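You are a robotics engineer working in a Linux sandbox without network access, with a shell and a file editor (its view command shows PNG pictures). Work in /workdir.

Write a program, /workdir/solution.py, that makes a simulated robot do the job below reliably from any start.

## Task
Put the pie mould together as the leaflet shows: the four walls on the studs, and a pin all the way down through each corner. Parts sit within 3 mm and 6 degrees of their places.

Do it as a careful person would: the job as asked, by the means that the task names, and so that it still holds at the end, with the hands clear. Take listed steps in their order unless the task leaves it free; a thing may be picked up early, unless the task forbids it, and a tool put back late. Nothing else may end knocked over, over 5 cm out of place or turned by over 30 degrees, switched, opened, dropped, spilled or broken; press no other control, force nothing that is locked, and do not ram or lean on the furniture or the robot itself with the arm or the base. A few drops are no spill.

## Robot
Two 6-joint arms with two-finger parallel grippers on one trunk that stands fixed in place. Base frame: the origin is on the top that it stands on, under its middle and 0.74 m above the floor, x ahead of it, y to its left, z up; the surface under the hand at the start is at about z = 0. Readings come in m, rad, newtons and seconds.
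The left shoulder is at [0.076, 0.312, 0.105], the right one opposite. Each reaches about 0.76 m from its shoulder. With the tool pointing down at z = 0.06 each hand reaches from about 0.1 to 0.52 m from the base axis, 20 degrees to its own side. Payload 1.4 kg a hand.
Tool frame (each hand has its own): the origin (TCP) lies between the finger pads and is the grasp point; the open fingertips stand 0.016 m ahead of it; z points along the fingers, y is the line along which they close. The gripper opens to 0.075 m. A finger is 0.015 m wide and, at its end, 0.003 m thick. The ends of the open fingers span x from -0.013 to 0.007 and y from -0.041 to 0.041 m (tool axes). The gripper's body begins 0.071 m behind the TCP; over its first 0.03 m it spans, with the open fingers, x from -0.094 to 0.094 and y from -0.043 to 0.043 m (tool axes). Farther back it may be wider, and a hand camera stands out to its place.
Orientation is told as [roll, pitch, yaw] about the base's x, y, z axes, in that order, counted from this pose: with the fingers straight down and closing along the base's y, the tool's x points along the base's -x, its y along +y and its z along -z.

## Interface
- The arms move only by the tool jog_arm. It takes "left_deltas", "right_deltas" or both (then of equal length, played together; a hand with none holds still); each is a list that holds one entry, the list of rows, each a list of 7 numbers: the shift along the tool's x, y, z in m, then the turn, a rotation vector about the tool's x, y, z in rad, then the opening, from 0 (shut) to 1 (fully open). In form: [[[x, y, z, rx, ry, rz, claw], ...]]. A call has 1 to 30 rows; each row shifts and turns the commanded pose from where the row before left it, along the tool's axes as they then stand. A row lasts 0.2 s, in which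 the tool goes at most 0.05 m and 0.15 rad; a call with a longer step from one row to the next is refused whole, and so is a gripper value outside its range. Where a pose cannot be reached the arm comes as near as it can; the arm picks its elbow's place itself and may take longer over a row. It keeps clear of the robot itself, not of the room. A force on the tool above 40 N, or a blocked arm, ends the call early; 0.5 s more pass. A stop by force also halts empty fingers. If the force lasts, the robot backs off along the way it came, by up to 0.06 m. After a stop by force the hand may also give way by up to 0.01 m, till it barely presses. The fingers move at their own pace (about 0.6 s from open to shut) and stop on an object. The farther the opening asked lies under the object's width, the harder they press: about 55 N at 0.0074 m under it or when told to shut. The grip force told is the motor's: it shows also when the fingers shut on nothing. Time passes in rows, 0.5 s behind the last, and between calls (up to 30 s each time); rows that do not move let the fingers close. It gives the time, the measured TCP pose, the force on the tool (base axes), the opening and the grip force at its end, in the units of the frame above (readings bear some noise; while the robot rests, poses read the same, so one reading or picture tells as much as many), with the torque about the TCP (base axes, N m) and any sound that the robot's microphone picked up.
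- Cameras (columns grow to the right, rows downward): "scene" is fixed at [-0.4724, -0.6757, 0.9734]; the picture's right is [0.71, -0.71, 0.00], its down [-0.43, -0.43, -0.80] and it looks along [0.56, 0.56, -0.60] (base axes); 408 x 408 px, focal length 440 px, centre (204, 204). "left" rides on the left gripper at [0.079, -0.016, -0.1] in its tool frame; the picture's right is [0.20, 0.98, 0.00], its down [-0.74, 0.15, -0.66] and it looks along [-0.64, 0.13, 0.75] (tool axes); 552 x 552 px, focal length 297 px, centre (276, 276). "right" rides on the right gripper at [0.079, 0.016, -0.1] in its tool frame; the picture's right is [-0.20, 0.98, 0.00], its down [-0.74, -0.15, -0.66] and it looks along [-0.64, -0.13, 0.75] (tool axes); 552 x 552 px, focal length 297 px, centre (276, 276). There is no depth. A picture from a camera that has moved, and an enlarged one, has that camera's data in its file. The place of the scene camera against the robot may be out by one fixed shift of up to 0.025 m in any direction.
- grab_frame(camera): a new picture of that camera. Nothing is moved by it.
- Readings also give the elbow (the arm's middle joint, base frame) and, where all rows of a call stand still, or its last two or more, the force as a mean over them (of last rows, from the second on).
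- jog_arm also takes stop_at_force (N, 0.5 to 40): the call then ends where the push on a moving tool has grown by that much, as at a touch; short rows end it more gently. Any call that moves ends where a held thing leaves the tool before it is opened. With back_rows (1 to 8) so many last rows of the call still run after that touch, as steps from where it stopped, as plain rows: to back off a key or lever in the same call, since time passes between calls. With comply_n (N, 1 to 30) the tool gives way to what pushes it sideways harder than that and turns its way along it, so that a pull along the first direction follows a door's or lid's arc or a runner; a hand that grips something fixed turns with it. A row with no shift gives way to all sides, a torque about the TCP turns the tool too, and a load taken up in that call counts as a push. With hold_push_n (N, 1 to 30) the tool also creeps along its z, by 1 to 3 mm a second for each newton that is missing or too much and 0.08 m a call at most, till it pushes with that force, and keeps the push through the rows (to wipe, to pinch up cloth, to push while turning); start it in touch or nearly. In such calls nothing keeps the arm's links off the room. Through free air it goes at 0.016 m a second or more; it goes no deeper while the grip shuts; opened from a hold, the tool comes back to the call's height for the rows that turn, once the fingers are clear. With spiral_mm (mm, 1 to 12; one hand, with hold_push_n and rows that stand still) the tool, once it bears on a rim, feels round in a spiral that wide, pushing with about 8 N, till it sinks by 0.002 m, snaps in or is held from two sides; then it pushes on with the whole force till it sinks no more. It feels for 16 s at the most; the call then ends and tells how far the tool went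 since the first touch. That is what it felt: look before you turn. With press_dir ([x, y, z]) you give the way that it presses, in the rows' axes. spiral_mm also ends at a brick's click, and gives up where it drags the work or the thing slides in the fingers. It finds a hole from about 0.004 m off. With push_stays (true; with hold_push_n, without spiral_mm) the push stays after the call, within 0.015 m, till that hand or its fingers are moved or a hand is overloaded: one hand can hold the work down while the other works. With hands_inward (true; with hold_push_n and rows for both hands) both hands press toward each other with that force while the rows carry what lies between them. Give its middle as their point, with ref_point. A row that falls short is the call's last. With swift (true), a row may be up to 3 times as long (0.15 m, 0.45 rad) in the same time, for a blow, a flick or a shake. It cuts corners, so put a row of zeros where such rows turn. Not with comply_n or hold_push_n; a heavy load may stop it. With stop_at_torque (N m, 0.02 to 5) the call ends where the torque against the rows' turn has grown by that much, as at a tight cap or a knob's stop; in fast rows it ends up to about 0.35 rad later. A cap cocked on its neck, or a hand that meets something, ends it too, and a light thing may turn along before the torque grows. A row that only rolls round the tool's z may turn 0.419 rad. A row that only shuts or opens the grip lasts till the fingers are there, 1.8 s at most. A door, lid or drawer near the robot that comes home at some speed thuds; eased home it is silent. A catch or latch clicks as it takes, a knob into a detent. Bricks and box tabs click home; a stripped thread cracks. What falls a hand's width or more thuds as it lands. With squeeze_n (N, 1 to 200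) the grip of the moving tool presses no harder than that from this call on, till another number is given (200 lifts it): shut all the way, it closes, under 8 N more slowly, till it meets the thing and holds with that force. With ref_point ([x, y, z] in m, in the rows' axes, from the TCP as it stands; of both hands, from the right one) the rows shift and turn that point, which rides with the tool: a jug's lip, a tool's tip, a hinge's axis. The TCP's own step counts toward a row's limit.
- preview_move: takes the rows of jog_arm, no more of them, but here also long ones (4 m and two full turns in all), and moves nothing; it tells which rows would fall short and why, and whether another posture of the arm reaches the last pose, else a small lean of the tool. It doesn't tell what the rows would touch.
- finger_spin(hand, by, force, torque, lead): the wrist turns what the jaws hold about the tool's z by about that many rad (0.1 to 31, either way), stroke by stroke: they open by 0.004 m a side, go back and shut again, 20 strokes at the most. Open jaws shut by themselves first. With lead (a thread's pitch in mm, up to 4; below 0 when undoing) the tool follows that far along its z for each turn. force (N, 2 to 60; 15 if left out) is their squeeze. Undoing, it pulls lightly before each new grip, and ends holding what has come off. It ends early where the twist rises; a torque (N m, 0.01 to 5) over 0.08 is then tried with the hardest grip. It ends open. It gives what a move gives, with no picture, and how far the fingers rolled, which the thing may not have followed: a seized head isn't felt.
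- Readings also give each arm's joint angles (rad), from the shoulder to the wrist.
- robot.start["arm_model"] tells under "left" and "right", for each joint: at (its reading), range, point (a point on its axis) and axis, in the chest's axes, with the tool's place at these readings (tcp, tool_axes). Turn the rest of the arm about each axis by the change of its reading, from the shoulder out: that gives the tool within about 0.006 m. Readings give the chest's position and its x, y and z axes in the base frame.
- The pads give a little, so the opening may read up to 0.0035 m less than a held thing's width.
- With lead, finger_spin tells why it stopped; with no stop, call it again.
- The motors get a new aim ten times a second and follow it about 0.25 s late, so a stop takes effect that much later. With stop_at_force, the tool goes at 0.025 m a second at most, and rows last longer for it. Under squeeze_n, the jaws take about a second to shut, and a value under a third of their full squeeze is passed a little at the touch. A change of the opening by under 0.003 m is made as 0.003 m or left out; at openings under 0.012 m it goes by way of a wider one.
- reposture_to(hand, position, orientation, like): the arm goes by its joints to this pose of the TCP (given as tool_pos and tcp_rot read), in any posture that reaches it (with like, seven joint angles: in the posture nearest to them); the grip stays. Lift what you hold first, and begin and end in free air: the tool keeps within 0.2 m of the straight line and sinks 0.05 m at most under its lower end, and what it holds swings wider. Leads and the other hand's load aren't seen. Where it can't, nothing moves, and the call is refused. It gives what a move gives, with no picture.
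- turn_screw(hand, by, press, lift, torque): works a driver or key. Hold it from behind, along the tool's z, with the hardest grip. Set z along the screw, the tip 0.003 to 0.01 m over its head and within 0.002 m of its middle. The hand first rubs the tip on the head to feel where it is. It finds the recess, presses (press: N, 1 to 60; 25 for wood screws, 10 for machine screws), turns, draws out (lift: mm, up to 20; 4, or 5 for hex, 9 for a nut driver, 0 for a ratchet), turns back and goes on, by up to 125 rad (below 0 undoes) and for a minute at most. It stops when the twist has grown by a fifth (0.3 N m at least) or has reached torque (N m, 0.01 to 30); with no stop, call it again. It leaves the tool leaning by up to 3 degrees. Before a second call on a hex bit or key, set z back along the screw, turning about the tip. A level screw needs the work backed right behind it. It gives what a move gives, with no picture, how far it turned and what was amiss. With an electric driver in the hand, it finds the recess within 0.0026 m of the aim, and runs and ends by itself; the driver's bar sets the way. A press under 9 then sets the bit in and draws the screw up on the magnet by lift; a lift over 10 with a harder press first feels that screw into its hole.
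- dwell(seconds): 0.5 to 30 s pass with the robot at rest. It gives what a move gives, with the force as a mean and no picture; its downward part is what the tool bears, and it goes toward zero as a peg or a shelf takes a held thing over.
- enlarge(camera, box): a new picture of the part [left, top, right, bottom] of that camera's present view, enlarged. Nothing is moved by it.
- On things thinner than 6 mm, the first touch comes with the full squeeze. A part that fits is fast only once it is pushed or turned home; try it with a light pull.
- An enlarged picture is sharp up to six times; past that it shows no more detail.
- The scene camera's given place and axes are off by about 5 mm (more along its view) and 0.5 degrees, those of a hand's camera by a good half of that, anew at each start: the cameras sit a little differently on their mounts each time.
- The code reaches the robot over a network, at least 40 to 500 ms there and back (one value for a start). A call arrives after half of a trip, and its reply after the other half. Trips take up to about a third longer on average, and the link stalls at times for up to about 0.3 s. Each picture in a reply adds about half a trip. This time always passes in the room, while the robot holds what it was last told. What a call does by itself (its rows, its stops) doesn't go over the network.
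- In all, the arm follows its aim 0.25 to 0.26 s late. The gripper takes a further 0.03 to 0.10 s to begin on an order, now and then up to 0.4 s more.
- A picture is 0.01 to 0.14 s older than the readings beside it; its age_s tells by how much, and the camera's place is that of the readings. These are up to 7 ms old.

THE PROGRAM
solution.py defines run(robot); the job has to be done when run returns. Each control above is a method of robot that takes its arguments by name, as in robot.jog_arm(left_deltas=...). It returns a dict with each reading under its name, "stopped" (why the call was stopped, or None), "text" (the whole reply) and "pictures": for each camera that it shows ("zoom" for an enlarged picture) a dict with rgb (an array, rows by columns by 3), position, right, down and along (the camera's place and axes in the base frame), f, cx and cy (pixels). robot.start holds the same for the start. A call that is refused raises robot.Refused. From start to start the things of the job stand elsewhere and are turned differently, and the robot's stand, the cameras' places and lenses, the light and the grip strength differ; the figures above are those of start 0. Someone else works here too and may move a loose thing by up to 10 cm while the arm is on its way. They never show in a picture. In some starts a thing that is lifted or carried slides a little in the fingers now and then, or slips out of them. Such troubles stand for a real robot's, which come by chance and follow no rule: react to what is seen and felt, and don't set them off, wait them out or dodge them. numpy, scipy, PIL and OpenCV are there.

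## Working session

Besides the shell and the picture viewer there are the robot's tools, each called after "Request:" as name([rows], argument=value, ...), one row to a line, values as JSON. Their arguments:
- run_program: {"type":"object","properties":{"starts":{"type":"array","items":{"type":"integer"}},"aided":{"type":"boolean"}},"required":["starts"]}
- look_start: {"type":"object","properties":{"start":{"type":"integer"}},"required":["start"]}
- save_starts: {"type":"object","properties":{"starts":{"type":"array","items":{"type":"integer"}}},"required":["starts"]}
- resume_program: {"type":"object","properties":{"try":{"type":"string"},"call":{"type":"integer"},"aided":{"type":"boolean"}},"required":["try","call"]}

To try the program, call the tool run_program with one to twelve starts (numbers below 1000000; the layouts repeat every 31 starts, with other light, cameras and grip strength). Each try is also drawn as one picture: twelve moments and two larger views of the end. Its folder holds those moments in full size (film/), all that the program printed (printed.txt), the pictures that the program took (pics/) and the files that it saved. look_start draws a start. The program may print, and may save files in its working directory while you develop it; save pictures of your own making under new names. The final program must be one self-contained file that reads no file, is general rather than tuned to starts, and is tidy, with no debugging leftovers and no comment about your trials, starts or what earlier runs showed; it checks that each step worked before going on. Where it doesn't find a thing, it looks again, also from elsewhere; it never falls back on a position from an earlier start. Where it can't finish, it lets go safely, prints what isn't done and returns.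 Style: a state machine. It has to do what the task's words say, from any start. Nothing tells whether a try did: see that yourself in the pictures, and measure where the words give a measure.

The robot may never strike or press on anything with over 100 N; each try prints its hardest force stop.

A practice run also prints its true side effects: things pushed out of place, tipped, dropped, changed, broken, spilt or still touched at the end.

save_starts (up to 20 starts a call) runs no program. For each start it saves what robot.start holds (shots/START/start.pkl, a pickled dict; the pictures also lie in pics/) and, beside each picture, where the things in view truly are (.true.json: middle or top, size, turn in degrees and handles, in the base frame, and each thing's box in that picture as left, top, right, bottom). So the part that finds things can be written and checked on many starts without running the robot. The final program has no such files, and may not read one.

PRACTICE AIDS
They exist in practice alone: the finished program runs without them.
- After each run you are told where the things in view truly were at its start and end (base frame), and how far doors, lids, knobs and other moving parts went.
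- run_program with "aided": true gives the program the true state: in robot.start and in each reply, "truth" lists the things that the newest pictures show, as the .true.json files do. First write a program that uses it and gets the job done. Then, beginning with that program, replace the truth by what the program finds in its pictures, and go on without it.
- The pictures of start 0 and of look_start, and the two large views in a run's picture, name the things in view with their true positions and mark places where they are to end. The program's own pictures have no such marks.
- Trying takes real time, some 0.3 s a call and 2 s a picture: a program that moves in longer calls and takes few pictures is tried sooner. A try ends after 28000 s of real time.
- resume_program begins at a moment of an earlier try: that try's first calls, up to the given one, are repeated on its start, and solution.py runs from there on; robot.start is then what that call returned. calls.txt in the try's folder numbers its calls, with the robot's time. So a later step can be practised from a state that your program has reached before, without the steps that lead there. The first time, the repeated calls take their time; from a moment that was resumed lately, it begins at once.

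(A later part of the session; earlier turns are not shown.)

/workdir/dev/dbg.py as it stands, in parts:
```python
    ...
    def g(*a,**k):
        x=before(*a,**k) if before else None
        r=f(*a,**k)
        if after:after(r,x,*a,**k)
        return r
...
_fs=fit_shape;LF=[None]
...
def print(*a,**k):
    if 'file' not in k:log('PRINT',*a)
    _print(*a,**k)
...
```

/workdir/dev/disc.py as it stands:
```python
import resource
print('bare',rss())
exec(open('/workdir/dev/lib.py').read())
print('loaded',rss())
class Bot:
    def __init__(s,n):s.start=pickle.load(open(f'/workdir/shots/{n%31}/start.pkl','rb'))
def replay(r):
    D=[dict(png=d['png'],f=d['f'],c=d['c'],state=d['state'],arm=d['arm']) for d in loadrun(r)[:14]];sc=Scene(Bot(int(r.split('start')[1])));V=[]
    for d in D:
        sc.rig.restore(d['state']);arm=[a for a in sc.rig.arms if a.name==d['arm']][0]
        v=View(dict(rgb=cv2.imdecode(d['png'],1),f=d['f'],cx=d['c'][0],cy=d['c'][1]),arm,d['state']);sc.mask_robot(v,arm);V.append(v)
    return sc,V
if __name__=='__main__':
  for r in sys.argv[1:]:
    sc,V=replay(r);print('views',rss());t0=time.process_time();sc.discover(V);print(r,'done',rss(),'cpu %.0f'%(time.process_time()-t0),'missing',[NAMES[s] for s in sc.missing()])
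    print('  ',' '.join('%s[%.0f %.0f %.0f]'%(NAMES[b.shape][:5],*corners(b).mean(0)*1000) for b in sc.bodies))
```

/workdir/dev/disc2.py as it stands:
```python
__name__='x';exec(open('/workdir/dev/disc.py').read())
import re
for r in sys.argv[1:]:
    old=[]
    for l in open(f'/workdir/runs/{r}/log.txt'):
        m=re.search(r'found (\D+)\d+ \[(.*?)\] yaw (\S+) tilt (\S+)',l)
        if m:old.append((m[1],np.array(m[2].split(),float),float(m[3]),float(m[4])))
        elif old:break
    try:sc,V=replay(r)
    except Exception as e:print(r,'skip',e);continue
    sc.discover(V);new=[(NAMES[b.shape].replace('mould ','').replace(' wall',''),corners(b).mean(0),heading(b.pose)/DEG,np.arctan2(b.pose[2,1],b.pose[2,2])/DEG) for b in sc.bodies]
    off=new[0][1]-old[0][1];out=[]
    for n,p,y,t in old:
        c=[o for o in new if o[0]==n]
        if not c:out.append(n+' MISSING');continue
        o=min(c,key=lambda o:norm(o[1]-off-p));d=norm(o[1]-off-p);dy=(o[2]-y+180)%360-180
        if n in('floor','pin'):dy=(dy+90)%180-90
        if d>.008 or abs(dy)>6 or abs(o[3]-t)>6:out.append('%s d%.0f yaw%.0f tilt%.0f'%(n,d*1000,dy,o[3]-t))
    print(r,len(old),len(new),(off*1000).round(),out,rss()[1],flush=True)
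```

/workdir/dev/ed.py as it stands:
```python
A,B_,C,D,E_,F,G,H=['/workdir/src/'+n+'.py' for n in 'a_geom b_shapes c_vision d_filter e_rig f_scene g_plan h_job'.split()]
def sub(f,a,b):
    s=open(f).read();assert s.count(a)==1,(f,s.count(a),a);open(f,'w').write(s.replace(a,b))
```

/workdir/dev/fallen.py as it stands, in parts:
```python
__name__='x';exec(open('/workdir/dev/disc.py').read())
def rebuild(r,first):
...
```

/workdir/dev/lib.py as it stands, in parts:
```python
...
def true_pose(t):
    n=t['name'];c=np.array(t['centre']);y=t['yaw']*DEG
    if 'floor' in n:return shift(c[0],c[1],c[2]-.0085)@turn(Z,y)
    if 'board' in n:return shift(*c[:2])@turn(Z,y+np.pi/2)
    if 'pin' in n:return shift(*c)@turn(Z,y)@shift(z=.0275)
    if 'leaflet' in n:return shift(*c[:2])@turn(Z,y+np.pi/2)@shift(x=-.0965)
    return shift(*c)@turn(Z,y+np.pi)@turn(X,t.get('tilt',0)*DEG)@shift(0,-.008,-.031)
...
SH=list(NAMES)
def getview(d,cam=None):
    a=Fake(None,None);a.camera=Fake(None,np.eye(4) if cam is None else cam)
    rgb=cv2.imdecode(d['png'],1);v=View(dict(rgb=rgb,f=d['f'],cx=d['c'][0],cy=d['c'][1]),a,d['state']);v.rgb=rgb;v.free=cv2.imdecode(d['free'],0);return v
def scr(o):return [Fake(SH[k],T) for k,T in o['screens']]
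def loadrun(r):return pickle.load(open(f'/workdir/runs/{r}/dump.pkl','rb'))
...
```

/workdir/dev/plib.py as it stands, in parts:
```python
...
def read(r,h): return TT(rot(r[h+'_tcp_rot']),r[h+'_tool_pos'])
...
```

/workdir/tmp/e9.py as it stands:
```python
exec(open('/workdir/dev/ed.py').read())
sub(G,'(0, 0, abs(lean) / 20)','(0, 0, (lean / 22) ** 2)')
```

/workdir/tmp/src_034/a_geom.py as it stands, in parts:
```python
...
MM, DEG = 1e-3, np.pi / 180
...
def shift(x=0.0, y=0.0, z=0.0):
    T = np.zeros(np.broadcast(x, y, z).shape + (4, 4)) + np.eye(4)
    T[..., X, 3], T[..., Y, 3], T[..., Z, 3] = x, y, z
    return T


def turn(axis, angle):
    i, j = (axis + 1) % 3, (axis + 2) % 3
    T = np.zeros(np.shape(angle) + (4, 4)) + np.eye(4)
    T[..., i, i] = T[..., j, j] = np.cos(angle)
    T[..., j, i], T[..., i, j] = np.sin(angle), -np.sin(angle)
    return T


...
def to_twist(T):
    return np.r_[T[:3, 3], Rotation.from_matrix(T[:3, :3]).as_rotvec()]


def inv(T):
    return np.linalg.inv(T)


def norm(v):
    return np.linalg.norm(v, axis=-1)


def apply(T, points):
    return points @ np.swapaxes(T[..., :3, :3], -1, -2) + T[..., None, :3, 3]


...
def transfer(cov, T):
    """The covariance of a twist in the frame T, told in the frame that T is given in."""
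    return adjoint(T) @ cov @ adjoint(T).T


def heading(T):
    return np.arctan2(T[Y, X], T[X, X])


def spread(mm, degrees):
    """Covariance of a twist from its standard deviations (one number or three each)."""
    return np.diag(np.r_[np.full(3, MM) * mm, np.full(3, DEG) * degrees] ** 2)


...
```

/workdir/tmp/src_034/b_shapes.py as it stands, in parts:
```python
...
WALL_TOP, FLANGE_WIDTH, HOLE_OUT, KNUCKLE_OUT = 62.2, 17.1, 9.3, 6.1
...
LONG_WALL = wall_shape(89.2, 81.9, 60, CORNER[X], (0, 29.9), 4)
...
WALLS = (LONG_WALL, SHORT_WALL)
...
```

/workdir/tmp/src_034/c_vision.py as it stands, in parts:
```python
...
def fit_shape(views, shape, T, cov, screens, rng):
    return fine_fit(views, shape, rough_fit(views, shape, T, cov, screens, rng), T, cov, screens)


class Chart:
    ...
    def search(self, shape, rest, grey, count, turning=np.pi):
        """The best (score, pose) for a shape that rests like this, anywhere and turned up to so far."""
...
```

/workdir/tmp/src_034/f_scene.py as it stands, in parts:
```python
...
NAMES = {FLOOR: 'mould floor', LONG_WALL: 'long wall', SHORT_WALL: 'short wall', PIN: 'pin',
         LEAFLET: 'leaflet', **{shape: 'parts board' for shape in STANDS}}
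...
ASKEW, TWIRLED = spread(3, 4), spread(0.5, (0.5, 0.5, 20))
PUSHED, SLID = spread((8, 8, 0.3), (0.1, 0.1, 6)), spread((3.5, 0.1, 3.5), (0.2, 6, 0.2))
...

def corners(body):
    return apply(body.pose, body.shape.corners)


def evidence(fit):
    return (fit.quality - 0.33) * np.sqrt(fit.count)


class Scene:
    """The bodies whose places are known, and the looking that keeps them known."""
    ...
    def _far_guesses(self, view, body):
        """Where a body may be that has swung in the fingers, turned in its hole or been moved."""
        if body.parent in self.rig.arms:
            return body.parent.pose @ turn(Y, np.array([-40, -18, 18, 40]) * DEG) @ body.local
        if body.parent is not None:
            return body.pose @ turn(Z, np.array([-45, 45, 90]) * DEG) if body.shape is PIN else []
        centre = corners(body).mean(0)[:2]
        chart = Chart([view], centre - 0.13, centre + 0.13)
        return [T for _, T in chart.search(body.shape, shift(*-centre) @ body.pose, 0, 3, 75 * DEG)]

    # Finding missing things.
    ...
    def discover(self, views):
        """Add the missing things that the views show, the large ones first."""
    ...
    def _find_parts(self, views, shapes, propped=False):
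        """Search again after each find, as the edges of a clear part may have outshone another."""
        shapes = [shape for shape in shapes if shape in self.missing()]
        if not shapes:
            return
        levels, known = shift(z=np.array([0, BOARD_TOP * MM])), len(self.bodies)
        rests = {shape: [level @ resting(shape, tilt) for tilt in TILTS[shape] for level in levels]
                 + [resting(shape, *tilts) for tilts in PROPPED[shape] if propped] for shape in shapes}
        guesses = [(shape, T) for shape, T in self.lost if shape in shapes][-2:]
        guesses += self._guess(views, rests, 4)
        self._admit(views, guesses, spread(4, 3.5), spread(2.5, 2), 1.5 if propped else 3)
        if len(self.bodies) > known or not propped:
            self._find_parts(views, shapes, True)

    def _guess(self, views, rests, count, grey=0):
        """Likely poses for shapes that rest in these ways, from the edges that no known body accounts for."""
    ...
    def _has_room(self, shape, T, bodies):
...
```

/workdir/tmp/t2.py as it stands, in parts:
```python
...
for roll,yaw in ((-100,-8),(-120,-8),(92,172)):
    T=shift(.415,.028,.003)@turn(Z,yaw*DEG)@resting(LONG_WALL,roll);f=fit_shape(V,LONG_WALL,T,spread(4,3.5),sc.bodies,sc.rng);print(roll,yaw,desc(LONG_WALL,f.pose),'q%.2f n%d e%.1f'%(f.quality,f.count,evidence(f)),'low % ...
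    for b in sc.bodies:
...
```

```bash
cd /workdir; cat > dev/flip.py <<'E'
__name__='x';exec(open('/workdir/dev/disc.py').read())
sc,V=replay('035_start212')
_ad=Scene._admit
def show(T,shape):return '%s yaw %.0f tilt %.0f'%((apply(T,shape.corners).mean(0)*1000).round(),heading(T)/DEG,np.arctan2(T[2,1],T[2,2])/DEG)
def ad(self,views,guesses,doubt,cov,least=1.5):
    print('admit least',least)
    for shape,T in guesses:
        if shape is LONG_WALL and norm(apply(T,shape.corners).mean(0)[:2]-(.43,.27))<.06:
            f=fit_shape(views,shape,T,doubt,self.bodies,self.rng)
            print('  ',show(T,shape),'->',show(f.pose,shape),'q%.2f n%d e%.1f'%(f.quality,f.count,evidence(f)),self._has_room(shape,f.pose,self.bodies))
    if any(s is LONG_WALL for s,T in guesses):
        T=true_pose(dict(name='long',centre=[.432,.27,.043],yaw=70));f=fit_shape(views,LONG_WALL,T,doubt,self.bodies,self.rng)
        print('  truth',show(f.pose,LONG_WALL),'q%.2f n%d e%.1f'%(f.quality,f.count,evidence(f)),self._has_room(LONG_WALL,f.pose,self.bodies))
    _ad(self,views,guesses,doubt,cov,least)
Scene._admit=ad
sc.discover(V)
for b in sc.bodies:print(NAMES[b.shape],show(b.pose,b.shape))
E
OMP_NUM_THREADS=1 python dev/flip.py
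```

```text
bare (10, 11)
loaded (96, 96)
admit least 1.5
admit least 1.5
admit least 3
   [420. 276.  47.] yaw 70 tilt 0 -> [420. 276.  47.] yaw 70 tilt -3 q0.35 n1497 e0.6 True
   [424. 272.  35.] yaw 70 tilt 0 -> [419. 272.  46.] yaw 70 tilt -3 q0.34 n1504 e0.4 True
  truth [434. 270.  45.] yaw -110 tilt 1 q0.57 n1318 e8.6 True
admit least 1.5
   [428. 272.  42.] yaw 68 tilt -14 -> [427. 273.  45.] yaw 70 tilt -14 q0.42 n1360 e3.2 True
   [428. 272.  42.] yaw -111 tilt -14 -> [429. 271.  41.] yaw -108 tilt -12 q0.31 n922 e-0.6 False
   [424. 280.  43.] yaw 72 tilt 0 -> [421. 276.  47.] yaw 71 tilt -3 q0.35 n1463 e0.8 True
   [420. 276.  47.] yaw 70 tilt 0 -> [420. 276.  48.] yaw 70 tilt -3 q0.35 n1437 e0.8 True
   [444. 316.  42.] yaw -111 tilt -14 -> [443. 316.  46.] yaw -110 tilt -13 q0.31 n1073 e-0.6 True
   [416. 240.  42.] yaw -109 tilt -14 -> [416. 242.  43.] yaw -108 tilt -12 q0.34 n917 e0.2 False
   [424. 284.  43.] yaw 67 tilt 0 -> [423. 281.  45.] yaw 69 tilt -2 q0.31 n1414 e-0.9 True
   [440. 304.  42.] yaw 68 tilt -14 -> [439. 304.  42.] yaw 68 tilt -15 q0.29 n1226 e-1.3 True
   [432. 292.  35.] yaw 70 tilt 0 -> [427. 288.  42.] yaw 69 tilt -2 q0.31 n1272 e-0.8 True
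   [420. 244.  42.] yaw -111 tilt -14 -> [418. 244.  41.] yaw -108 tilt -12 q0.32 n886 e-0.2 False
   [432. 308.  47.] yaw 70 tilt 0 -> [431. 305.  46.] yaw 69 tilt -1 q0.29 n1310 e-1.6 True
   [412. 248.  43.] yaw 72 tilt 0 -> [411. 249.  47.] yaw 72 tilt -3 q0.32 n1263 e-0.2 True
   [440. 324.  43.] yaw 72 tilt 0 -> [436. 323.  49.] yaw 72 tilt -2 q0.27 n1258 e-2.1 True
   [408. 244.  47.] yaw 70 tilt 0 -> [407. 240.  49.] yaw 72 tilt -3 q0.25 n1346 e-3.1 False
   [436. 316.  43.] yaw 70 tilt 0 -> [436. 316.  42.] yaw 67 tilt -2 q0.28 n1236 e-1.9 True
  truth [434. 270.  45.] yaw -110 tilt 0 q0.58 n1237 e8.9 True
admit least 1.5
mould floor [209. -14.   7.] yaw -176 tilt 0
parts board [ 348. -320.   20.] yaw -0 tilt 0
parts board [307. 279.  21.] yaw -0 tilt 0
leaflet [625. 311. 128.] yaw 9 tilt 0
short wall [426. 134.  32.] yaw -4 tilt 0
short wall [ 457. -208.   43.] yaw -129 tilt 0
long wall [ 409. -436.   44.] yaw -77 tilt 0
long wall [427. 273.  45.] yaw 70 tilt -14
pin [ 268. -405.   51.] yaw 89 tilt 0
pin [ 308. -355.   51.] yaw 91 tilt 0
pin [227. 365.  53.] yaw 91 tilt -0
pin [267. 314.  53.] yaw 86 tilt -0
```

```bash
cd /workdir; python - <<'E'
exec(open('/workdir/dev/ed.py').read())
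sub(F,"""        guesses += self._guess(views, rests, 4)
""","""        guesses += self._guess(views, rests, 4)
        guesses += [(shape, twin) for shape, T in guesses for twin in twins(shape, T)]
""")
sub(F,"""def corners(body):""","""def twins(shape, T):
    \"\"\"A standing wall looks much the same when it is turned end for end.\"\"\"
    return [T @ turn(Z, np.pi)] if shape in WALLS and T[Z, Z] > 0.99 else []


def corners(body):""")
sub(F,"""        return [T for _, T in chart.search(body.shape, shift(*-centre) @ body.pose, 0, 3, 75 * DEG)]
""","""        found = chart.search(body.shape, shift(*-centre) @ body.pose, 0, 3, 75 * DEG)
        return [T for _, T in found] + twins(body.shape, body.pose)
""")
E
export OMP_NUM_THREADS=1 OPENBLAS_NUM_THREADS=1
(python dev/disc2.py 035_start212 035_start195 035_start196 035_start198 035_start211 035_start213 035_start214 > tmp/d1.txt 2>&1 &
python dev/disc2.py 034_start200 034_start201 034_start203 034_start204 034_start205 034_start209 034_start216 > tmp/d2.txt 2>&1 & wait); cat tmp/d1.txt tmp/d2.txt; sed -n 170,200p src/b_shapes.py; grep -n "SIDESTEP\|^HOVER\|^APPROACH\|WALL_TOP.*=\|^CORNER" src/*.py
```

```text
bare (10, 11)
loaded (96, 96)
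035_start212 12 12 [ 0. -0.  0.] ['long d8 yaw180 tilt15'] 252
035_start195 12 12 [ 0.  0. -0.] [] 253
035_start196 12 12 [-0. -1. -0.] [] 253
035_start198 12 12 [ 7.  2. -1.] [] 253
035_start211 12 12 [ 0. -0. -0.] [] 256
035_start213 12 12 [-0.  3. -1.] [] 256
035_start214 12 12 [-1.  1.  0.] [] 256
bare (11, 11)
loaded (96, 96)
034_start200 12 12 [ 0. -0.  0.] [] 248
034_start201 12 12 [ 0. -1.  1.] [] 253
034_start203 12 12 [-1.  1.  0.] [] 254
034_start204 12 12 [0. 0. 0.] [] 254
034_start205 12 12 [0. 0. 0.] ['pin d1 yaw7 tilt-0'] 256
034_start209 12 12 [-0. -1.  0.] [] 256
034_start216 12 10 [1. 0. 0.] ['long d467 yaw-36 tilt92', 'short d638 yaw-5 tilt1', 'long d7 yaw180 tilt-6'] 256
    shape = Shape(8)
    shape.box((-145, 145), (-130, 130), (0, BOARD_TOP))
    shape.box((62.6, 70), (-75, 75), (BOARD_TOP, 24))
    shape.box((-53.9, -46.5), (-81.3 * hand, -29.3 * hand), (BOARD_TOP, 24))
    for x, y in POSTS:
        shape.rod((x, y * hand, 0), Z, (BOARD_TOP, POST_TOP), 11)
    return shape.finish()


def leaflet_shape():
    """The leaflet's face, leaning back toward x, with z up along it."""
    shape = Shape(14)
    shape.box((0, 3), (-210, 210), (0, 297))
    shape.box((3, 40), (-210, 210), (0, 297), edges=False)
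    return shape.finish()


FLOOR, PIN, LEAFLET = floor_shape(), pin_shape(), leaflet_shape()
LEAFLET_REST = shift(z=5 * MM) @ turn(Y, 28 * DEG)
BOARDS = {hand: board_shape(hand) for hand in (1, -1)}
LONG_WALL = wall_shape(89.2, 81.9, 60, CORNER[X], (0, 29.9), 4)
SHORT_WALL = wall_shape(34.4, 26.4, 16, CORNER[Y], (31, 62), 3)
WALLS = (LONG_WALL, SHORT_WALL)


def wall_slots(headings, out):
    return turn(Z, np.array(headings) * DEG) @ shift(0, (out - KNUCKLE_OUT) * MM, PLATE_TOP * MM)


# Where the parts belong in the mould floor's frame, and where the pins wait in a board's frame.
SLOTS = {LONG_WALL: wall_slots((0, 180), CORNER[Y]), SHORT_WALL: wall_slots((90, 270), CORNER[X]),
src/b_shapes.py:125:WALL_TOP, FLANGE_WIDTH, HOLE_OUT, KNUCKLE_OUT = 62.2, 17.1, 9.3, 6.1
src/b_shapes.py:126:CORNER, POSTS = (98.5, 43.0), ((-40, 35), (-80, 85.3))
src/b_shapes.py:145:    shape.rod((0, 0.4, WALL_TOP - 1.5), X, (1 - length, length - 1), 1.55, ends=())
src/g_plan.py:86:SIDESTEP = 0.006  # a short wall comes down so far outside its place, to clear the long walls' ends
src/g_plan.py:90:HOVER = {LONG_WALL: 0.07, SHORT_WALL: 0.08, PIN: 0.085}
src/g_plan.py:91:APPROACH = {LONG_WALL: 0.034, SHORT_WALL: 0.052, PIN: 0.078}
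src/g_plan.py:281:        aside = places @ shift(y=SIDESTEP * (part.shape is SHORT_WALL)) @ holds
src/h_job.py:333:            aside = SIDESTEP * self.place[:2, Y]
```

```bash
cd /workdir; sed -n 1,16p runs/034_start216/log.txt | cut -c1-120; cat > dev/flip2.py <<'E'
__name__='x';exec(open('/workdir/dev/disc.py').read())
if sys.argv[2]=='old':twins=lambda *a:[]
sc,V=replay(sys.argv[1])
def show(T,shape):return '%s yaw %.0f tilt %.0f'%((apply(T,shape.corners).mean(0)*1000).round(),heading(T)/DEG,np.arctan2(T[2,1],T[2,2])/DEG)
_ad=Scene._admit;_fs=fit_shape;ON=[0]
def fit_shape(views,shape,T,*a):
    f=_fs(views,shape,T,*a)
    if ON[0] and shape in WALLS and evidence(f)>1.5:print('    ',NAMES[shape],show(T,shape),'->',show(f.pose,shape),'q%.2f n%d e%.1f'%(f.quality,f.count,evidence(f)))
    return f
def ad(self,views,guesses,doubt,cov,least=1.5):
    print('admit',least,len(guesses));ON[0]=1;n=len(self.bodies);_ad(self,views,guesses,doubt,cov,least);ON[0]=0
    for b in self.bodies[n:]:print('  +',NAMES[b.shape],show(b.pose,b.shape))
Scene._admit=ad
sc.discover(V)
E
export OMP_NUM_THREADS=1 OPENBLAS_NUM_THREADS=1
(python dev/flip2.py 034_start216 old > tmp/d1.txt 2>&1 & python dev/flip2.py 034_start216 new > tmp/d2.txt 2>&1 & wait); cat tmp/d1.txt; echo ======; cat tmp/d2.txt
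```

```text
   0.0 SURVEY
  29.7    found floor0 [ 0.209 -0.057  0.007] yaw 160 tilt 0 None on None
  29.7    found parts board1 [ 0.298 -0.334  0.02 ] yaw -1 tilt 0 None on None
  29.7    found parts board2 [0.319 0.281 0.021] yaw -4 tilt 0 None on None
  29.7    found leaflet3 [0.64  0.287 0.128] yaw 10 tilt 0 None on None
  29.7    found long4 [ 0.49  -0.175  0.005] yaw -58 tilt -99 None on None
  29.7    found short5 [ 0.431 -0.4    0.042] yaw -85 tilt 0 None on None
  29.7    found long6 [0.371 0.277 0.045] yaw 86 tilt -1 None on None
  29.7    found short7 [0.445 0.239 0.045] yaw -89 tilt 0 None on None
  29.7    found pin8 [ 0.217 -0.418  0.052] yaw 88 tilt 0 None on parts board1
  29.7    found pin9 [ 0.258 -0.368  0.052] yaw 87 tilt 0 None on parts board1
  29.7    found pin10 [0.245 0.372 0.052] yaw 87 tilt 0 None on parts board2
  29.7    found pin11 [0.281 0.319 0.052] yaw 85 tilt 0 None on parts board2
  29.7 INSPECT
  29.7 FETCH long6 left slot 1 cost 0.5 grip[0.0 0.4 52.2 0.0 180.0 0.0] 0.034
  29.7    route l 1 [ 0.26 -0.12  1.95  0.97  0.53  0.65]
bare (10, 10)
loaded (96, 96)
admit 1.5 6
  + parts board [ 295. -334.   21.] yaw -1 tilt -0
  + parts board [315. 281.  20.] yaw -4 tilt -0
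admit 1.5 2
  + leaflet [641. 292. 126.] yaw 11 tilt 1
admit 3 32
     long wall [368. 280.  47.] yaw 87 tilt 0 -> [370. 277.  46.] yaw 86 tilt -4 q0.39 n1451 e2.1
     long wall [372. 276.  35.] yaw 87 tilt 0 -> [370. 277.  44.] yaw 86 tilt -4 q0.41 n1445 e3.1
  + long wall [370. 277.  44.] yaw 86 tilt -4
admit 1.5 76
admit 1.5 4
  + pin [244. 373.  52.] yaw 85 tilt -0
  + pin [ 221. -417.   52.] yaw 90 tilt 0
  + pin [281. 320.  52.] yaw 86 tilt -0
  + pin [ 261. -367.   52.] yaw 86 tilt 0
======
bare (10, 10)
loaded (96, 96)
admit 1.5 6
  + parts board [ 295. -334.   21.] yaw -1 tilt -0
  + parts board [315. 281.  20.] yaw -4 tilt -0
admit 1.5 2
  + leaflet [641. 292. 126.] yaw 11 tilt 1
admit 3 43
     long wall [368. 280.  47.] yaw 87 tilt 0 -> [370. 277.  46.] yaw 86 tilt -4 q0.39 n1451 e2.1
     long wall [372. 276.  35.] yaw 87 tilt 0 -> [370. 277.  44.] yaw 86 tilt -4 q0.41 n1445 e3.1
     long wall [384. 279.  47.] yaw -93 tilt 0 -> [379. 277.  43.] yaw -94 tilt -7 q0.44 n916 e3.3
  + long wall [379. 277.  43.] yaw -94 tilt -7
admit 1.5 86
     short wall [448. 240.  43.] yaw -88 tilt 0 -> [446. 239.  44.] yaw -90 tilt 1 q0.38 n1152 e1.6
  + short wall [446. 239.  44.] yaw -90 tilt 1
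admit 1.5 86
admit 1.5 4
  + pin [244. 373.  52.] yaw 86 tilt -0
  + pin [ 221. -417.   52.] yaw 90 tilt 0
  + pin [281. 320.  52.] yaw 86 tilt -0
  + pin [ 261. -367.   52.] yaw 86 tilt 0
```

```bash
cd /workdir; cat src/d_filter.py; cat > dev/flip3.py <<'E'
__name__='x';exec(open('/workdir/dev/disc.py').read())
sc,V=replay(sys.argv[1])
if sys.argv[2]!='0':sc.rng.uniform(0,0,(7,6))
_ob=Scene.observe
def ob(self,view,body,may_move=True):
    T=body.pose;f=_ob(self,view,body,may_move)
    print('  v%d %s %s q%.2f n%d'%(V.index(view),view.arm.name[0],NAMES[body.shape],f.quality,f.count),(to_twist(inv(T)@f.pose)/[MM,MM,MM,DEG,DEG,DEG]).round(1));return f
Scene.observe=ob
Scene._find_parts=lambda *a:0;Scene._find_pins=lambda *a:0
sc.discover(V)
E
export OMP_NUM_THREADS=1 OPENBLAS_NUM_THREADS=1
(python dev/flip3.py 034_start216 0 > tmp/d1.txt 2>&1 & python dev/flip3.py 034_start216 1 > tmp/d2.txt 2>&1 & wait); paste tmp/d1.txt tmp/d2.txt | column -t -s$'\t'
```

```text
# ------------------------------------------------------------------ what is known, and how well

JOINT_OFFSET = np.array([0.7, 0.8, 0.9, 3.0, 2.4, 3.4]) * DEG
JOINT_WANDER = np.array([0.08, 0.12, 0.15, 0.25, 0.2, 0.25]) * DEG


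class Body:
    """Something with an uncertain pose relative to its parent (None: the base frame)."""

    def __init__(self, belief, parent, T, cov, shape=None):
        self.parent, self.local, self.shape, self.slot = parent, T, shape, None
        self.block = belief.add(self, cov)

    @property
    def pose(self):
        return self.local if self.parent is None else self.parent.pose @ self.local

    def motion(self, size):
        """How its pose (as a twist in the base frame) depends on the filter's states."""
        J = np.zeros((6, size)) if self.parent is None else self.parent.motion(size)
        J[:, self.block] += adjoint(self.pose)
        return J

    def correct(self, change):
        self.local = self.local @ from_twist(change[self.block])


class Arm:
    """An arm whose true joint angles are its readings, a fixed offset and a part that wanders."""

    def __init__(self, belief, name, q):
        self.name, self.side, self.q, self.belief = name, SIDES[name], q, belief
        self.offset, self.wander = np.zeros(6), np.zeros(6)
        self.block = belief.add(self, np.diag(np.r_[JOINT_OFFSET, JOINT_WANDER] ** 2))
        self.stand = Body(belief, None, shift(z=-2 * MM) @ turn(Y, -0.5 * DEG),
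                          spread((11, 6, 3), (0.45, 0.55, 0.01)))
        self.camera = Body(belief, self, MOUNTS[name], spread(3, 0.35))
        self.opening, self.load = FULL_OPENING, None

    @property
    def error(self):
        return self.offset + self.wander

    @property
    def pose(self):
        return self.pose_at(self.q)

    def pose_at(self, q):
        return self.stand.pose @ forward(self.side, q + self.error)

    def solve(self, T):
        """The joint readings at which the tool truly stands at T."""
        return inverse(self.side, inv(self.stand.pose) @ T) - self.error

    def hand(self):
        """Balls of the hand and what it holds, in the tool frame."""
        balls = hand_balls(self.side, self.opening)
        if self.load is None:
            return balls
        return np.vstack([balls, carry(self.load.local, self.load.shape.balls)])

    def balls(self, q, hand):
        return carry(self.stand.pose, arm_balls(self.side, q + self.error, hand))

    def motion(self, size):
        frames = joint_frames(self.side, self.q + self.error)
        screws = [adjoint(self.stand.pose @ frame)[:, 3 + axis] for frame, (axis, _) in zip(frames, LINKS)]
        J = self.stand.motion(size)
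        J[:, self.block] = np.tile(np.transpose(screws), 2)
        return J

    def correct(self, change):
        self.offset = self.offset + change[self.block][:6]
        self.wander = self.wander + change[self.block][6:]

    def stumble(self):
        """Allow that the joints have wandered much farther than they mostly do."""
        self.belief.fade(self.block[6:], 1, np.diag((4 * JOINT_WANDER) ** 2))

    def moved_to(self, q):
        kept = np.exp(-norm(q - self.q) / 1.5 - 0.003)
        self.q, self.wander = q, kept * self.wander
        self.belief.fade(self.block[6:], kept, np.diag(JOINT_WANDER ** 2) * (1 - kept ** 2))


class Belief:
    """Kalman filter over the errors of all arms and bodies."""

    def __init__(self):
        self.members, self.cov = [], np.zeros((0, 0))

    def add(self, member, cov):
        block = len(self.cov) + np.arange(len(cov))
        self.members.append(member)
        self.cov = np.pad(self.cov, (0, len(cov)))
        self.fade(block, 0, cov)
        return block

    def fade(self, block, kept, cov):
        self.cov[block] *= kept
        self.cov[:, block] *= kept
        self.cov[np.ix_(block, block)] += cov

    def put(self, body, parent, T, cov):
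        body.parent, body.local = parent, T
        self.fade(body.block, 0, cov)

    def loosen(self, body, cov):
        self.fade(body.block, 1, cov)

    def relate(self, a, b):
        """b's pose in a's frame, and how its twist depends on the states."""
        size = len(self.cov)
        return inv(a.pose) @ b.pose, adjoint(inv(b.pose)) @ (b.motion(size) - a.motion(size))

    def doubt(self, a, b):
        G = self.relate(a, b)[1]
        return G @ self.cov @ G.T

    def fuse(self, a, b, fit):
        """Take in a measurement of b's pose, made with a taken to be where it is believed."""
        measured = inv(a.pose) @ fit.pose
        damping = np.linalg.inv(np.eye(6) + fit.information @ spread(0.12, 0.08))
        information, gradient = damping @ fit.information, damping @ fit.gradient
        change = np.zeros(len(self.cov))
        for _ in range(3):
            T, G = self.relate(a, b)
            miss = to_twist(inv(measured) @ T) - G @ change
            step = self.gain(G, information) @ (gradient - information @ miss) - change
            change += step
            for member in self.members:
                member.correct(step)
        self.learn(G, information)

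    def gain(self, G, information):
        return self.cov @ G.T @ np.linalg.inv(np.eye(6) + information @ G @ self.cov @ G.T)

    def learn(self, G, information):
        cov = self.cov - self.gain(G, information) @ information @ G @ self.cov
        self.cov = (cov + cov.T) / 2
bash: column: command not found
```

```bash
cd /workdir; paste tmp/d1.txt tmp/d2.txt | cut -c1-200; python - <<'E'
import pickle,numpy as np
exec(open('/workdir/dev/lib.py').read())
D=loadrun('034_start216')
for i,d in enumerate(D[:14]):
    print(i,d['arm'][0],[(o['shape'],round(o['q'],2),int(o['n'])) for o in d['obs']])
E
```

```text
bare (10, 10)	bare (10, 10)
loaded (96, 95)	loaded (96, 95)
  v0 l mould floor q0.73 n347 [ 0.  44.3 18.2  0.4  7.1 -0.2]	  v0 l mould floor q0.73 n347 [-0.  44.3 18.2  0.4  7.1 -0.2]
  v1 r mould floor q0.78 n349 [-15.3   7.2 -10.8   5.2   0.5  -0.5]	  v1 r mould floor q0.78 n349 [-15.2   7.1 -10.8   5.2   0.5  -0.5]
  v2 l mould floor q0.85 n307 [ 8.7  2.5  4.8  0.3 -1.5 -0.6]	  v2 l mould floor q0.85 n307 [ 8.6  2.6  4.7  0.3 -1.5 -0.6]
  v3 r mould floor q0.91 n354 [-0.4  0.6  0.7 -0.5  1.1 -0.2]	  v3 r mould floor q0.92 n354 [-0.4  0.5  0.7 -0.5  1.1 -0.2]
  v4 l mould floor q0.65 n349 [-13.   -7.8   5.3   0.5  -0.3   1.7]	  v4 l mould floor q0.65 n348 [-13.1  -7.7   5.4   0.4  -0.3   1.7]
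  v5 r mould floor q0.72 n333 [-2.2 -0.3 -3.8  0.6  0.   0.3]	  v5 r mould floor q0.71 n333 [-2.2 -0.4 -3.8  0.5  0.   0.2]
  v7 r mould floor q0.47 n101 [-4.   1.9 -2.   0.3  0.3 -0.1]	  v7 r mould floor q0.47 n101 [-4.   1.8 -2.1  0.3  0.2 -0.1]
  v12 l mould floor q0.86 n119 [-7.9  3.8  4.6 -0.   1.  -0.2]	  v12 l mould floor q0.86 n119 [-8.   3.7  4.6  0.   1.1 -0.2]
  v13 r mould floor q0.82 n310 [-3.   3.5 -0.8  0.1  0.5 -0.1]	  v13 r mould floor q0.82 n310 [-2.9  3.5 -0.7  0.2  0.5 -0.1]
  v0 l mould floor q0.71 n272 [ 3.2  1.1 -1.2 -0.1 -0.1 -0.6]	  v0 l mould floor q0.71 n271 [ 3.3  1.2 -1.3 -0.1 -0.1 -0.6]
  v0 l parts board q0.70 n217 [ 2.7 -2.8 -0.1 -0.2 -0.  -0.1]	  v0 l parts board q0.70 n217 [ 2.7 -2.7  0.  -0.2 -0.  -0.1]
  v0 l parts board q0.56 n200 [10.4  0.1  0.3 -0.  -0.  -0.6]	  v0 l parts board q0.56 n200 [ 8.9 -0.1  0.3 -0.1 -0.  -0.4]
  v1 r mould floor q0.79 n207 [ 0.9  0.  -1.1  0.2 -0.1 -0. ]	  v1 r mould floor q0.79 n204 [ 0.9  0.  -1.1  0.2 -0.2 -0. ]
  v1 r parts board q0.74 n80 [-0.3  2.2 -3.   0.5  0.2  0. ]	  v1 r parts board q0.74 n80 [-0.2  2.1 -3.   0.5  0.2  0. ]
  v1 r parts board q0.58 n268 [-0.5  0.2  3.9  0.7 -0.2  0.3]	  v1 r parts board q0.58 n268 [-0.5  0.2  4.   0.8 -0.2  0.3]
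  v2 l mould floor q0.86 n143 [ 4.7  0.2 -1.2  0.  -0.3 -0.2]	  v2 l mould floor q0.86 n145 [ 4.8  0.3 -1.2  0.1 -0.3 -0.2]
  v2 l parts board q0.66 n131 [ 0.2 -0.7  0.9 -0.2 -0.4  0.1]	  v2 l parts board q0.66 n131 [ 0.2 -0.7  1.  -0.2 -0.4  0.1]
  v2 l parts board q0.67 n79 [-2.  -0.1 -2.2 -0.2  0.2  0.3]	  v2 l parts board q0.68 n79 [-1.9 -0.1 -2.2 -0.2  0.2  0.3]
  v3 r mould floor q0.91 n257 [ 2.3  0.7  1.2 -0.1 -0.2 -0.1]	  v3 r mould floor q0.91 n258 [ 2.3  0.7  1.3 -0.1 -0.2 -0. ]
  v3 r parts board q0.60 n223 [-0.5  0.9  1.9  0.4 -0.2 -0. ]	  v3 r parts board q0.60 n223 [-0.5  1.   1.9  0.4 -0.2 -0. ]
  v4 l mould floor q0.75 n15 [-7.4 -1.9  4.2  0.4  0.4  0.7]	  v4 l mould floor q-0.06 n0 [-7.7 -0.7  4.9  0.9  0.7  0.4]
  v4 l parts board q0.55 n140 [ 4.6 -0.4  0.4 -0.5  1.5  0.7]	  v4 l parts board q0.56 n142 [14.6 -0.3  6.6 -0.8  1.   1.3]
  v4 l parts board q0.50 n205 [-4.  -0.8 -0.4 -0.1  0.4  0.5]	  v4 l parts board q0.49 n205 [-4.9 -0.6 -0.2 -0.2  0.5  0.6]
  v5 r parts board q0.68 n184 [-0.6  1.8 -4.5  0.6  0.3  0.4]	  v5 r parts board q0.68 n184 [-0.6  1.8 -4.5  0.6  0.3  0.4]
  v5 r parts board q0.56 n86 [ 0.5 -0.4 -1.1  0.2 -0.1 -0.1]	  v5 r parts board q0.55 n86 [ 0.5 -0.4 -1.2  0.2 -0.1 -0.1]
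  v6 l parts board q0.44 n226 [-10.1   1.3  -5.3   0.6   0.3  -1.4]	  v6 l parts board q0.41 n226 [-9.8  1.3 -5.   0.5  0.4 -1.3]
  v7 r mould floor q0.74 n20 [-3.2  0.2 -0.2  0.1  0.3 -0.3]	  v7 r mould floor q0.00 n0 [-3.6  0.4 -0.6  0.1  0.3 -0.2]
  v7 r parts board q0.65 n208 [-0.9  1.3 -0.8  0.   0.1  0.1]	  v7 r parts board q0.65 n208 [ 1.4 -0.  -0.1 -0.1 -0.2 -0. ]
  v8 l parts board q0.64 n63 [ 2.2 -0.7  0.1 -0.  -0.2 -0.4]	  v8 l parts board q0.62 n64 [-8.9  1.5 -2.1 -0.1  1.1 -0.6]
  v9 r parts board q0.72 n137 [-1.6 -2.3 -1.9 -0.2  0.2 -0.1]	  v9 r parts board q0.73 n138 [-0.3 -1.6 -1.5 -0.2 -0.  -0.1]
  v10 l parts board q0.67 n145 [-0.9 -3.  -0.4 -0.2 -0.5 -0.6]	  v10 l parts board q0.61 n143 [-0.9 -4.6 -1.2 -0.5 -0.4 -0.8]
  v11 r parts board q0.74 n192 [-0.1 -0.9 -0.9 -0.  -0.2 -0.1]	  v11 r parts board q0.74 n192 [-0.  -0.7 -0.9 -0.  -0.2 -0.1]
  v12 l parts board q0.66 n232 [ 3.2 -2.5  0.9  0.1 -0.3 -0. ]	  v12 l parts board q0.66 n233 [ 5.6 -4.   4.  -0.1 -0.5  0. ]
  v12 l parts board q0.64 n160 [ 0.5  0.7  1.5  0.  -0.1  0.1]	  v12 l parts board q0.64 n161 [ 1.8  0.6  1.7  0.  -0.2 -0.1]
  v13 r parts board q0.69 n70 [ 0.2  0.4 -0.7  0.  -0.1  0.1]	  v13 r parts board q0.69 n70 [-0.3  0.5 -0.7  0.1 -0.1  0. ]
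  v13 r parts board q0.61 n209 [-0.8 -0.3 -1.3  0.   0.1  0. ]	  v13 r parts board q0.62 n211 [-0.2 -0.4 -1.6 -0.   0.1 -0. ]
0 l [(0, np.float64(0.73), 347), (0, np.float64(0.71), 271), (6, np.float64(0.69), 217), (5, np.float64(0.56), 200)]
1 r [(0, np.float64(0.78), 349), (0, np.float64(0.79), 204), (6, np.float64(0.74), 80), (5, np.float64(0.58), 268)]
2 l [(0, np.float64(0.85), 307), (0, np.float64(0.86), 146), (6, np.float64(0.66), 131), (5, np.float64(0.67), 79)]
3 r [(0, np.float64(0.92), 354), (0, np.float64(0.91), 259), (5, np.float64(0.6), 223)]
4 l [(0, np.float64(0.65), 348), (0, np.float64(0.61), 15), (6, np.float64(0.55), 140), (5, np.float64(0.45), 206)]
5 r [(0, np.float64(0.71), 333), (6, np.float64(0.68), 184), (5, np.float64(0.56), 86)]
6 l [(5, np.float64(0.42), 227)]
7 r [(0, np.float64(0.47), 101), (0, np.float64(0.0), 0), (6, np.float64(0.67), 207)]
8 l [(5, np.float64(0.62), 64)]
9 r [(6, np.float64(0.73), 137)]
10 l [(5, np.float64(0.61), 143)]
11 r [(6, np.float64(0.74), 192)]
12 l [(0, np.float64(0.86), 119), (6, np.float64(0.66), 233), (5, np.float64(0.64), 160)]
13 r [(0, np.float64(0.82), 310), (6, np.float64(0.69), 69), (5, np.float64(0.62), 211)]
```

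```bash
cd /workdir; python - <<'E'
exec(open('/workdir/dev/ed.py').read())
sub(F,"""    return [T @ turn(Z, np.pi)] if shape in WALLS and T[Z, Z] > 0.99 else []
""","""    if shape not in WALLS or T[Z, Z] < 0.9:
        return []
    middle = shift(z=WALL_TOP / 2 * MM)
    return [shift(*(T @ middle)[:3, 3]) @ turn(Z, heading(T) + np.pi) @ inv(middle)]
""")
E
cat > dev/flip4.py <<'E'
exec(open('/workdir/dev/lib.py').read())
import re
rng=np.random.default_rng(0)
def show(T,shape):return '%s yaw %.0f tilt %.0f'%((apply(T,shape.corners).mean(0)*1000).round(),heading(T)/DEG,np.arctan2(T[2,1],T[2,2])/DEG)
def slack(shape,T):return transfer(PUSHED,inv(T)@shift(*apply(T,shape.corners).mean(0)))+ASKEW/2
if sys.argv[1]=='212':
    D=loadrun('035_start212')
    for i in (23,24,25,41,42,43,59,60,205,206):
        for o in D[i]['obs']:
            if o['shape']!=1 or o['held']:continue
            v=getview(D[i],o['cam']);cov=2*o['cov']+spread(.4,.3);T=twins(LONG_WALL,o['prior'])[0]
            f=fit_shape([v],LONG_WALL,T,cov+slack(LONG_WALL,T)/2,scr(o),rng);print(i,'was q%.2f n%d'%(o['q'],o['n']),'twin q%.2f n%d'%(f.quality,f.count),show(f.pose,LONG_WALL))
else:
  for r in sys.argv[1:]:
    D=loadrun(r);out=[]
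    for i,d in enumerate(D):
        for o in d['obs']:
            sh=SH[o['shape']]
            if sh not in WALLS or o['held'] or len(d['obs'])>1 or o['prior'][2,2]<.9 or o['cov'] is None:continue
            v=getview(d,o['cam']);cov=2*o['cov']+spread(.4,.3);T=twins(sh,o['pose'])[0]
            f=fit_shape([v],sh,T,cov,scr(o),rng);g=fit_shape([v],sh,T,cov+slack(sh,T),scr(o),rng);g=max(f,g,key=lambda f:f.quality)
            h=fit_shape([v],sh,twins(sh,T)[0],cov+slack(sh,T)/2,scr(o),rng)
            out.append('%s%d true %.2f wrong %.2f back %.2f'%(NAMES[sh][0],i,o['q'],g.quality,h.quality))
    print(r,*out,sep='\n   ',flush=True)
E
export OMP_NUM_THREADS=1 OPENBLAS_NUM_THREADS=1
(python dev/flip4.py 212 > tmp/d1.txt 2>&1; python dev/flip4.py 034_start200 034_start201 034_start203 >> tmp/d1.txt 2>&1) & python dev/flip4.py 034_start216 034_start205 035_start198 035_start215 034_start207 > tmp/d2.txt 2>&1 ; wait; cat tmp/d1.txt tmp/d2.txt
```

```text
23 was q0.36 n332 twin q0.67 n192 [434. 269.  46.] yaw -110 tilt 1
24 was q0.30 n297 twin q0.70 n178 [434. 270.  46.] yaw -111 tilt 1
25 was q0.26 n294 twin q0.68 n202 [433. 269.  46.] yaw -110 tilt 1
41 was q0.30 n307 twin q0.60 n183 [435. 271.  44.] yaw -111 tilt 1
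42 was q0.34 n269 twin q0.70 n187 [434. 268.  45.] yaw -110 tilt 1
43 was q0.31 n262 twin q0.72 n183 [434. 269.  44.] yaw -111 tilt -0
59 was q0.31 n330 twin q0.68 n197 [435. 269.  44.] yaw -110 tilt 1
60 was q0.34 n274 twin q0.72 n189 [435. 270.  45.] yaw -111 tilt 1
205 was q0.47 n242 twin q0.74 n151 [435. 270.  44.] yaw -110 tilt -0
206 was q0.52 n238 twin q0.69 n155 [435. 269.  45.] yaw -111 tilt -0
034_start200
   l14 true 0.69 wrong 0.29 back 0.69
   l15 true 0.78 wrong 0.45 back 0.78
   s42 true 0.77 wrong 0.40 back 0.77
   s43 true 0.58 wrong 0.31 back 0.60
   s55 true 0.56 wrong 0.30 back 0.56
   s56 true 0.58 wrong 0.34 back 0.58
034_start201
   l14 true 0.78 wrong 0.56 back 0.79
   l15 true 0.80 wrong 0.40 back 0.79
   l25 true 0.64 wrong 0.40 back 0.64
   l26 true 0.72 wrong 0.39 back 0.72
   s34 true 0.54 wrong 0.36 back 0.54
   s35 true 0.76 wrong 0.36 back 0.76
   s49 true 0.65 wrong 0.40 back 0.65
   s50 true 0.72 wrong 0.28 back 0.71
034_start203
   l14 true 0.68 wrong 0.42 back 0.68
   l15 true 0.77 wrong 0.41 back 0.77
   l25 true 0.56 wrong 0.29 back 0.57
   l26 true 0.67 wrong 0.37 back 0.68
   s36 true 0.75 wrong 0.48 back 0.75
   s37 true 0.62 wrong 0.39 back 0.62
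   s47 true 0.67 wrong 0.20 back 0.68
   s48 true 0.61 wrong 0.31 back 0.61
034_start216
   l14 true 0.82 wrong 0.48 back 0.82
   l15 true 0.72 wrong 0.49 back 0.73
   s46 true 0.69 wrong 0.31 back 0.69
   s47 true 0.70 wrong 0.39 back 0.71
   s57 true 0.63 wrong 0.20 back 0.63
   s58 true 0.70 wrong 0.39 back 0.69
034_start205
   l14 true 0.67 wrong 0.37 back 0.66
   l15 true 0.71 wrong 0.42 back 0.79
   l38 true 0.70 wrong 0.26 back 0.69
   l39 true 0.66 wrong 0.32 back 0.35
   s51 true 0.71 wrong 0.28 back 0.71
   s52 true 0.67 wrong 0.40 back 0.67
   s64 true 0.67 wrong 0.23 back 0.38
   s65 true 0.66 wrong 0.28 back 0.44
   s69 true 0.80 wrong 0.44 back 0.80
   s70 true 0.68 wrong 0.42 back 0.69
035_start198
   l14 true 0.72 wrong 0.61 back 0.73
   l15 true 0.75 wrong 0.50 back 0.77
   l27 true 0.64 wrong 0.35 back 0.64
   l28 true 0.70 wrong 0.37 back 0.71
   s38 true 0.68 wrong 0.39 back 0.68
   s39 true 0.77 wrong 0.44 back 0.77
   s49 true 0.64 wrong 0.44 back 0.64
   s50 true 0.62 wrong 0.38 back 0.61
035_start215
   l14 true 0.79 wrong 0.58 back 0.79
   l15 true 0.81 wrong 0.53 back 0.81
   l23 true 0.57 wrong 0.44 back 0.56
   l24 true 0.74 wrong 0.42 back 0.77
   s34 true 0.75 wrong 0.32 back 0.75
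   s35 true 0.80 wrong 0.41 back 0.80
034_start207
   l14 true 0.56 wrong 0.30 back 0.56
   l15 true 0.64 wrong 0.32 back 0.64
   l27 true 0.70 wrong 0.54 back 0.70
   l28 true 0.78 wrong 0.53 back 0.78
   s38 true 0.61 wrong 0.35 back 0.61
   s39 true 0.58 wrong 0.22 back 0.59
   s51 true 0.53 wrong 0.30 back 0.53
   s52 true 0.54 wrong 0.29 back 0.54
```

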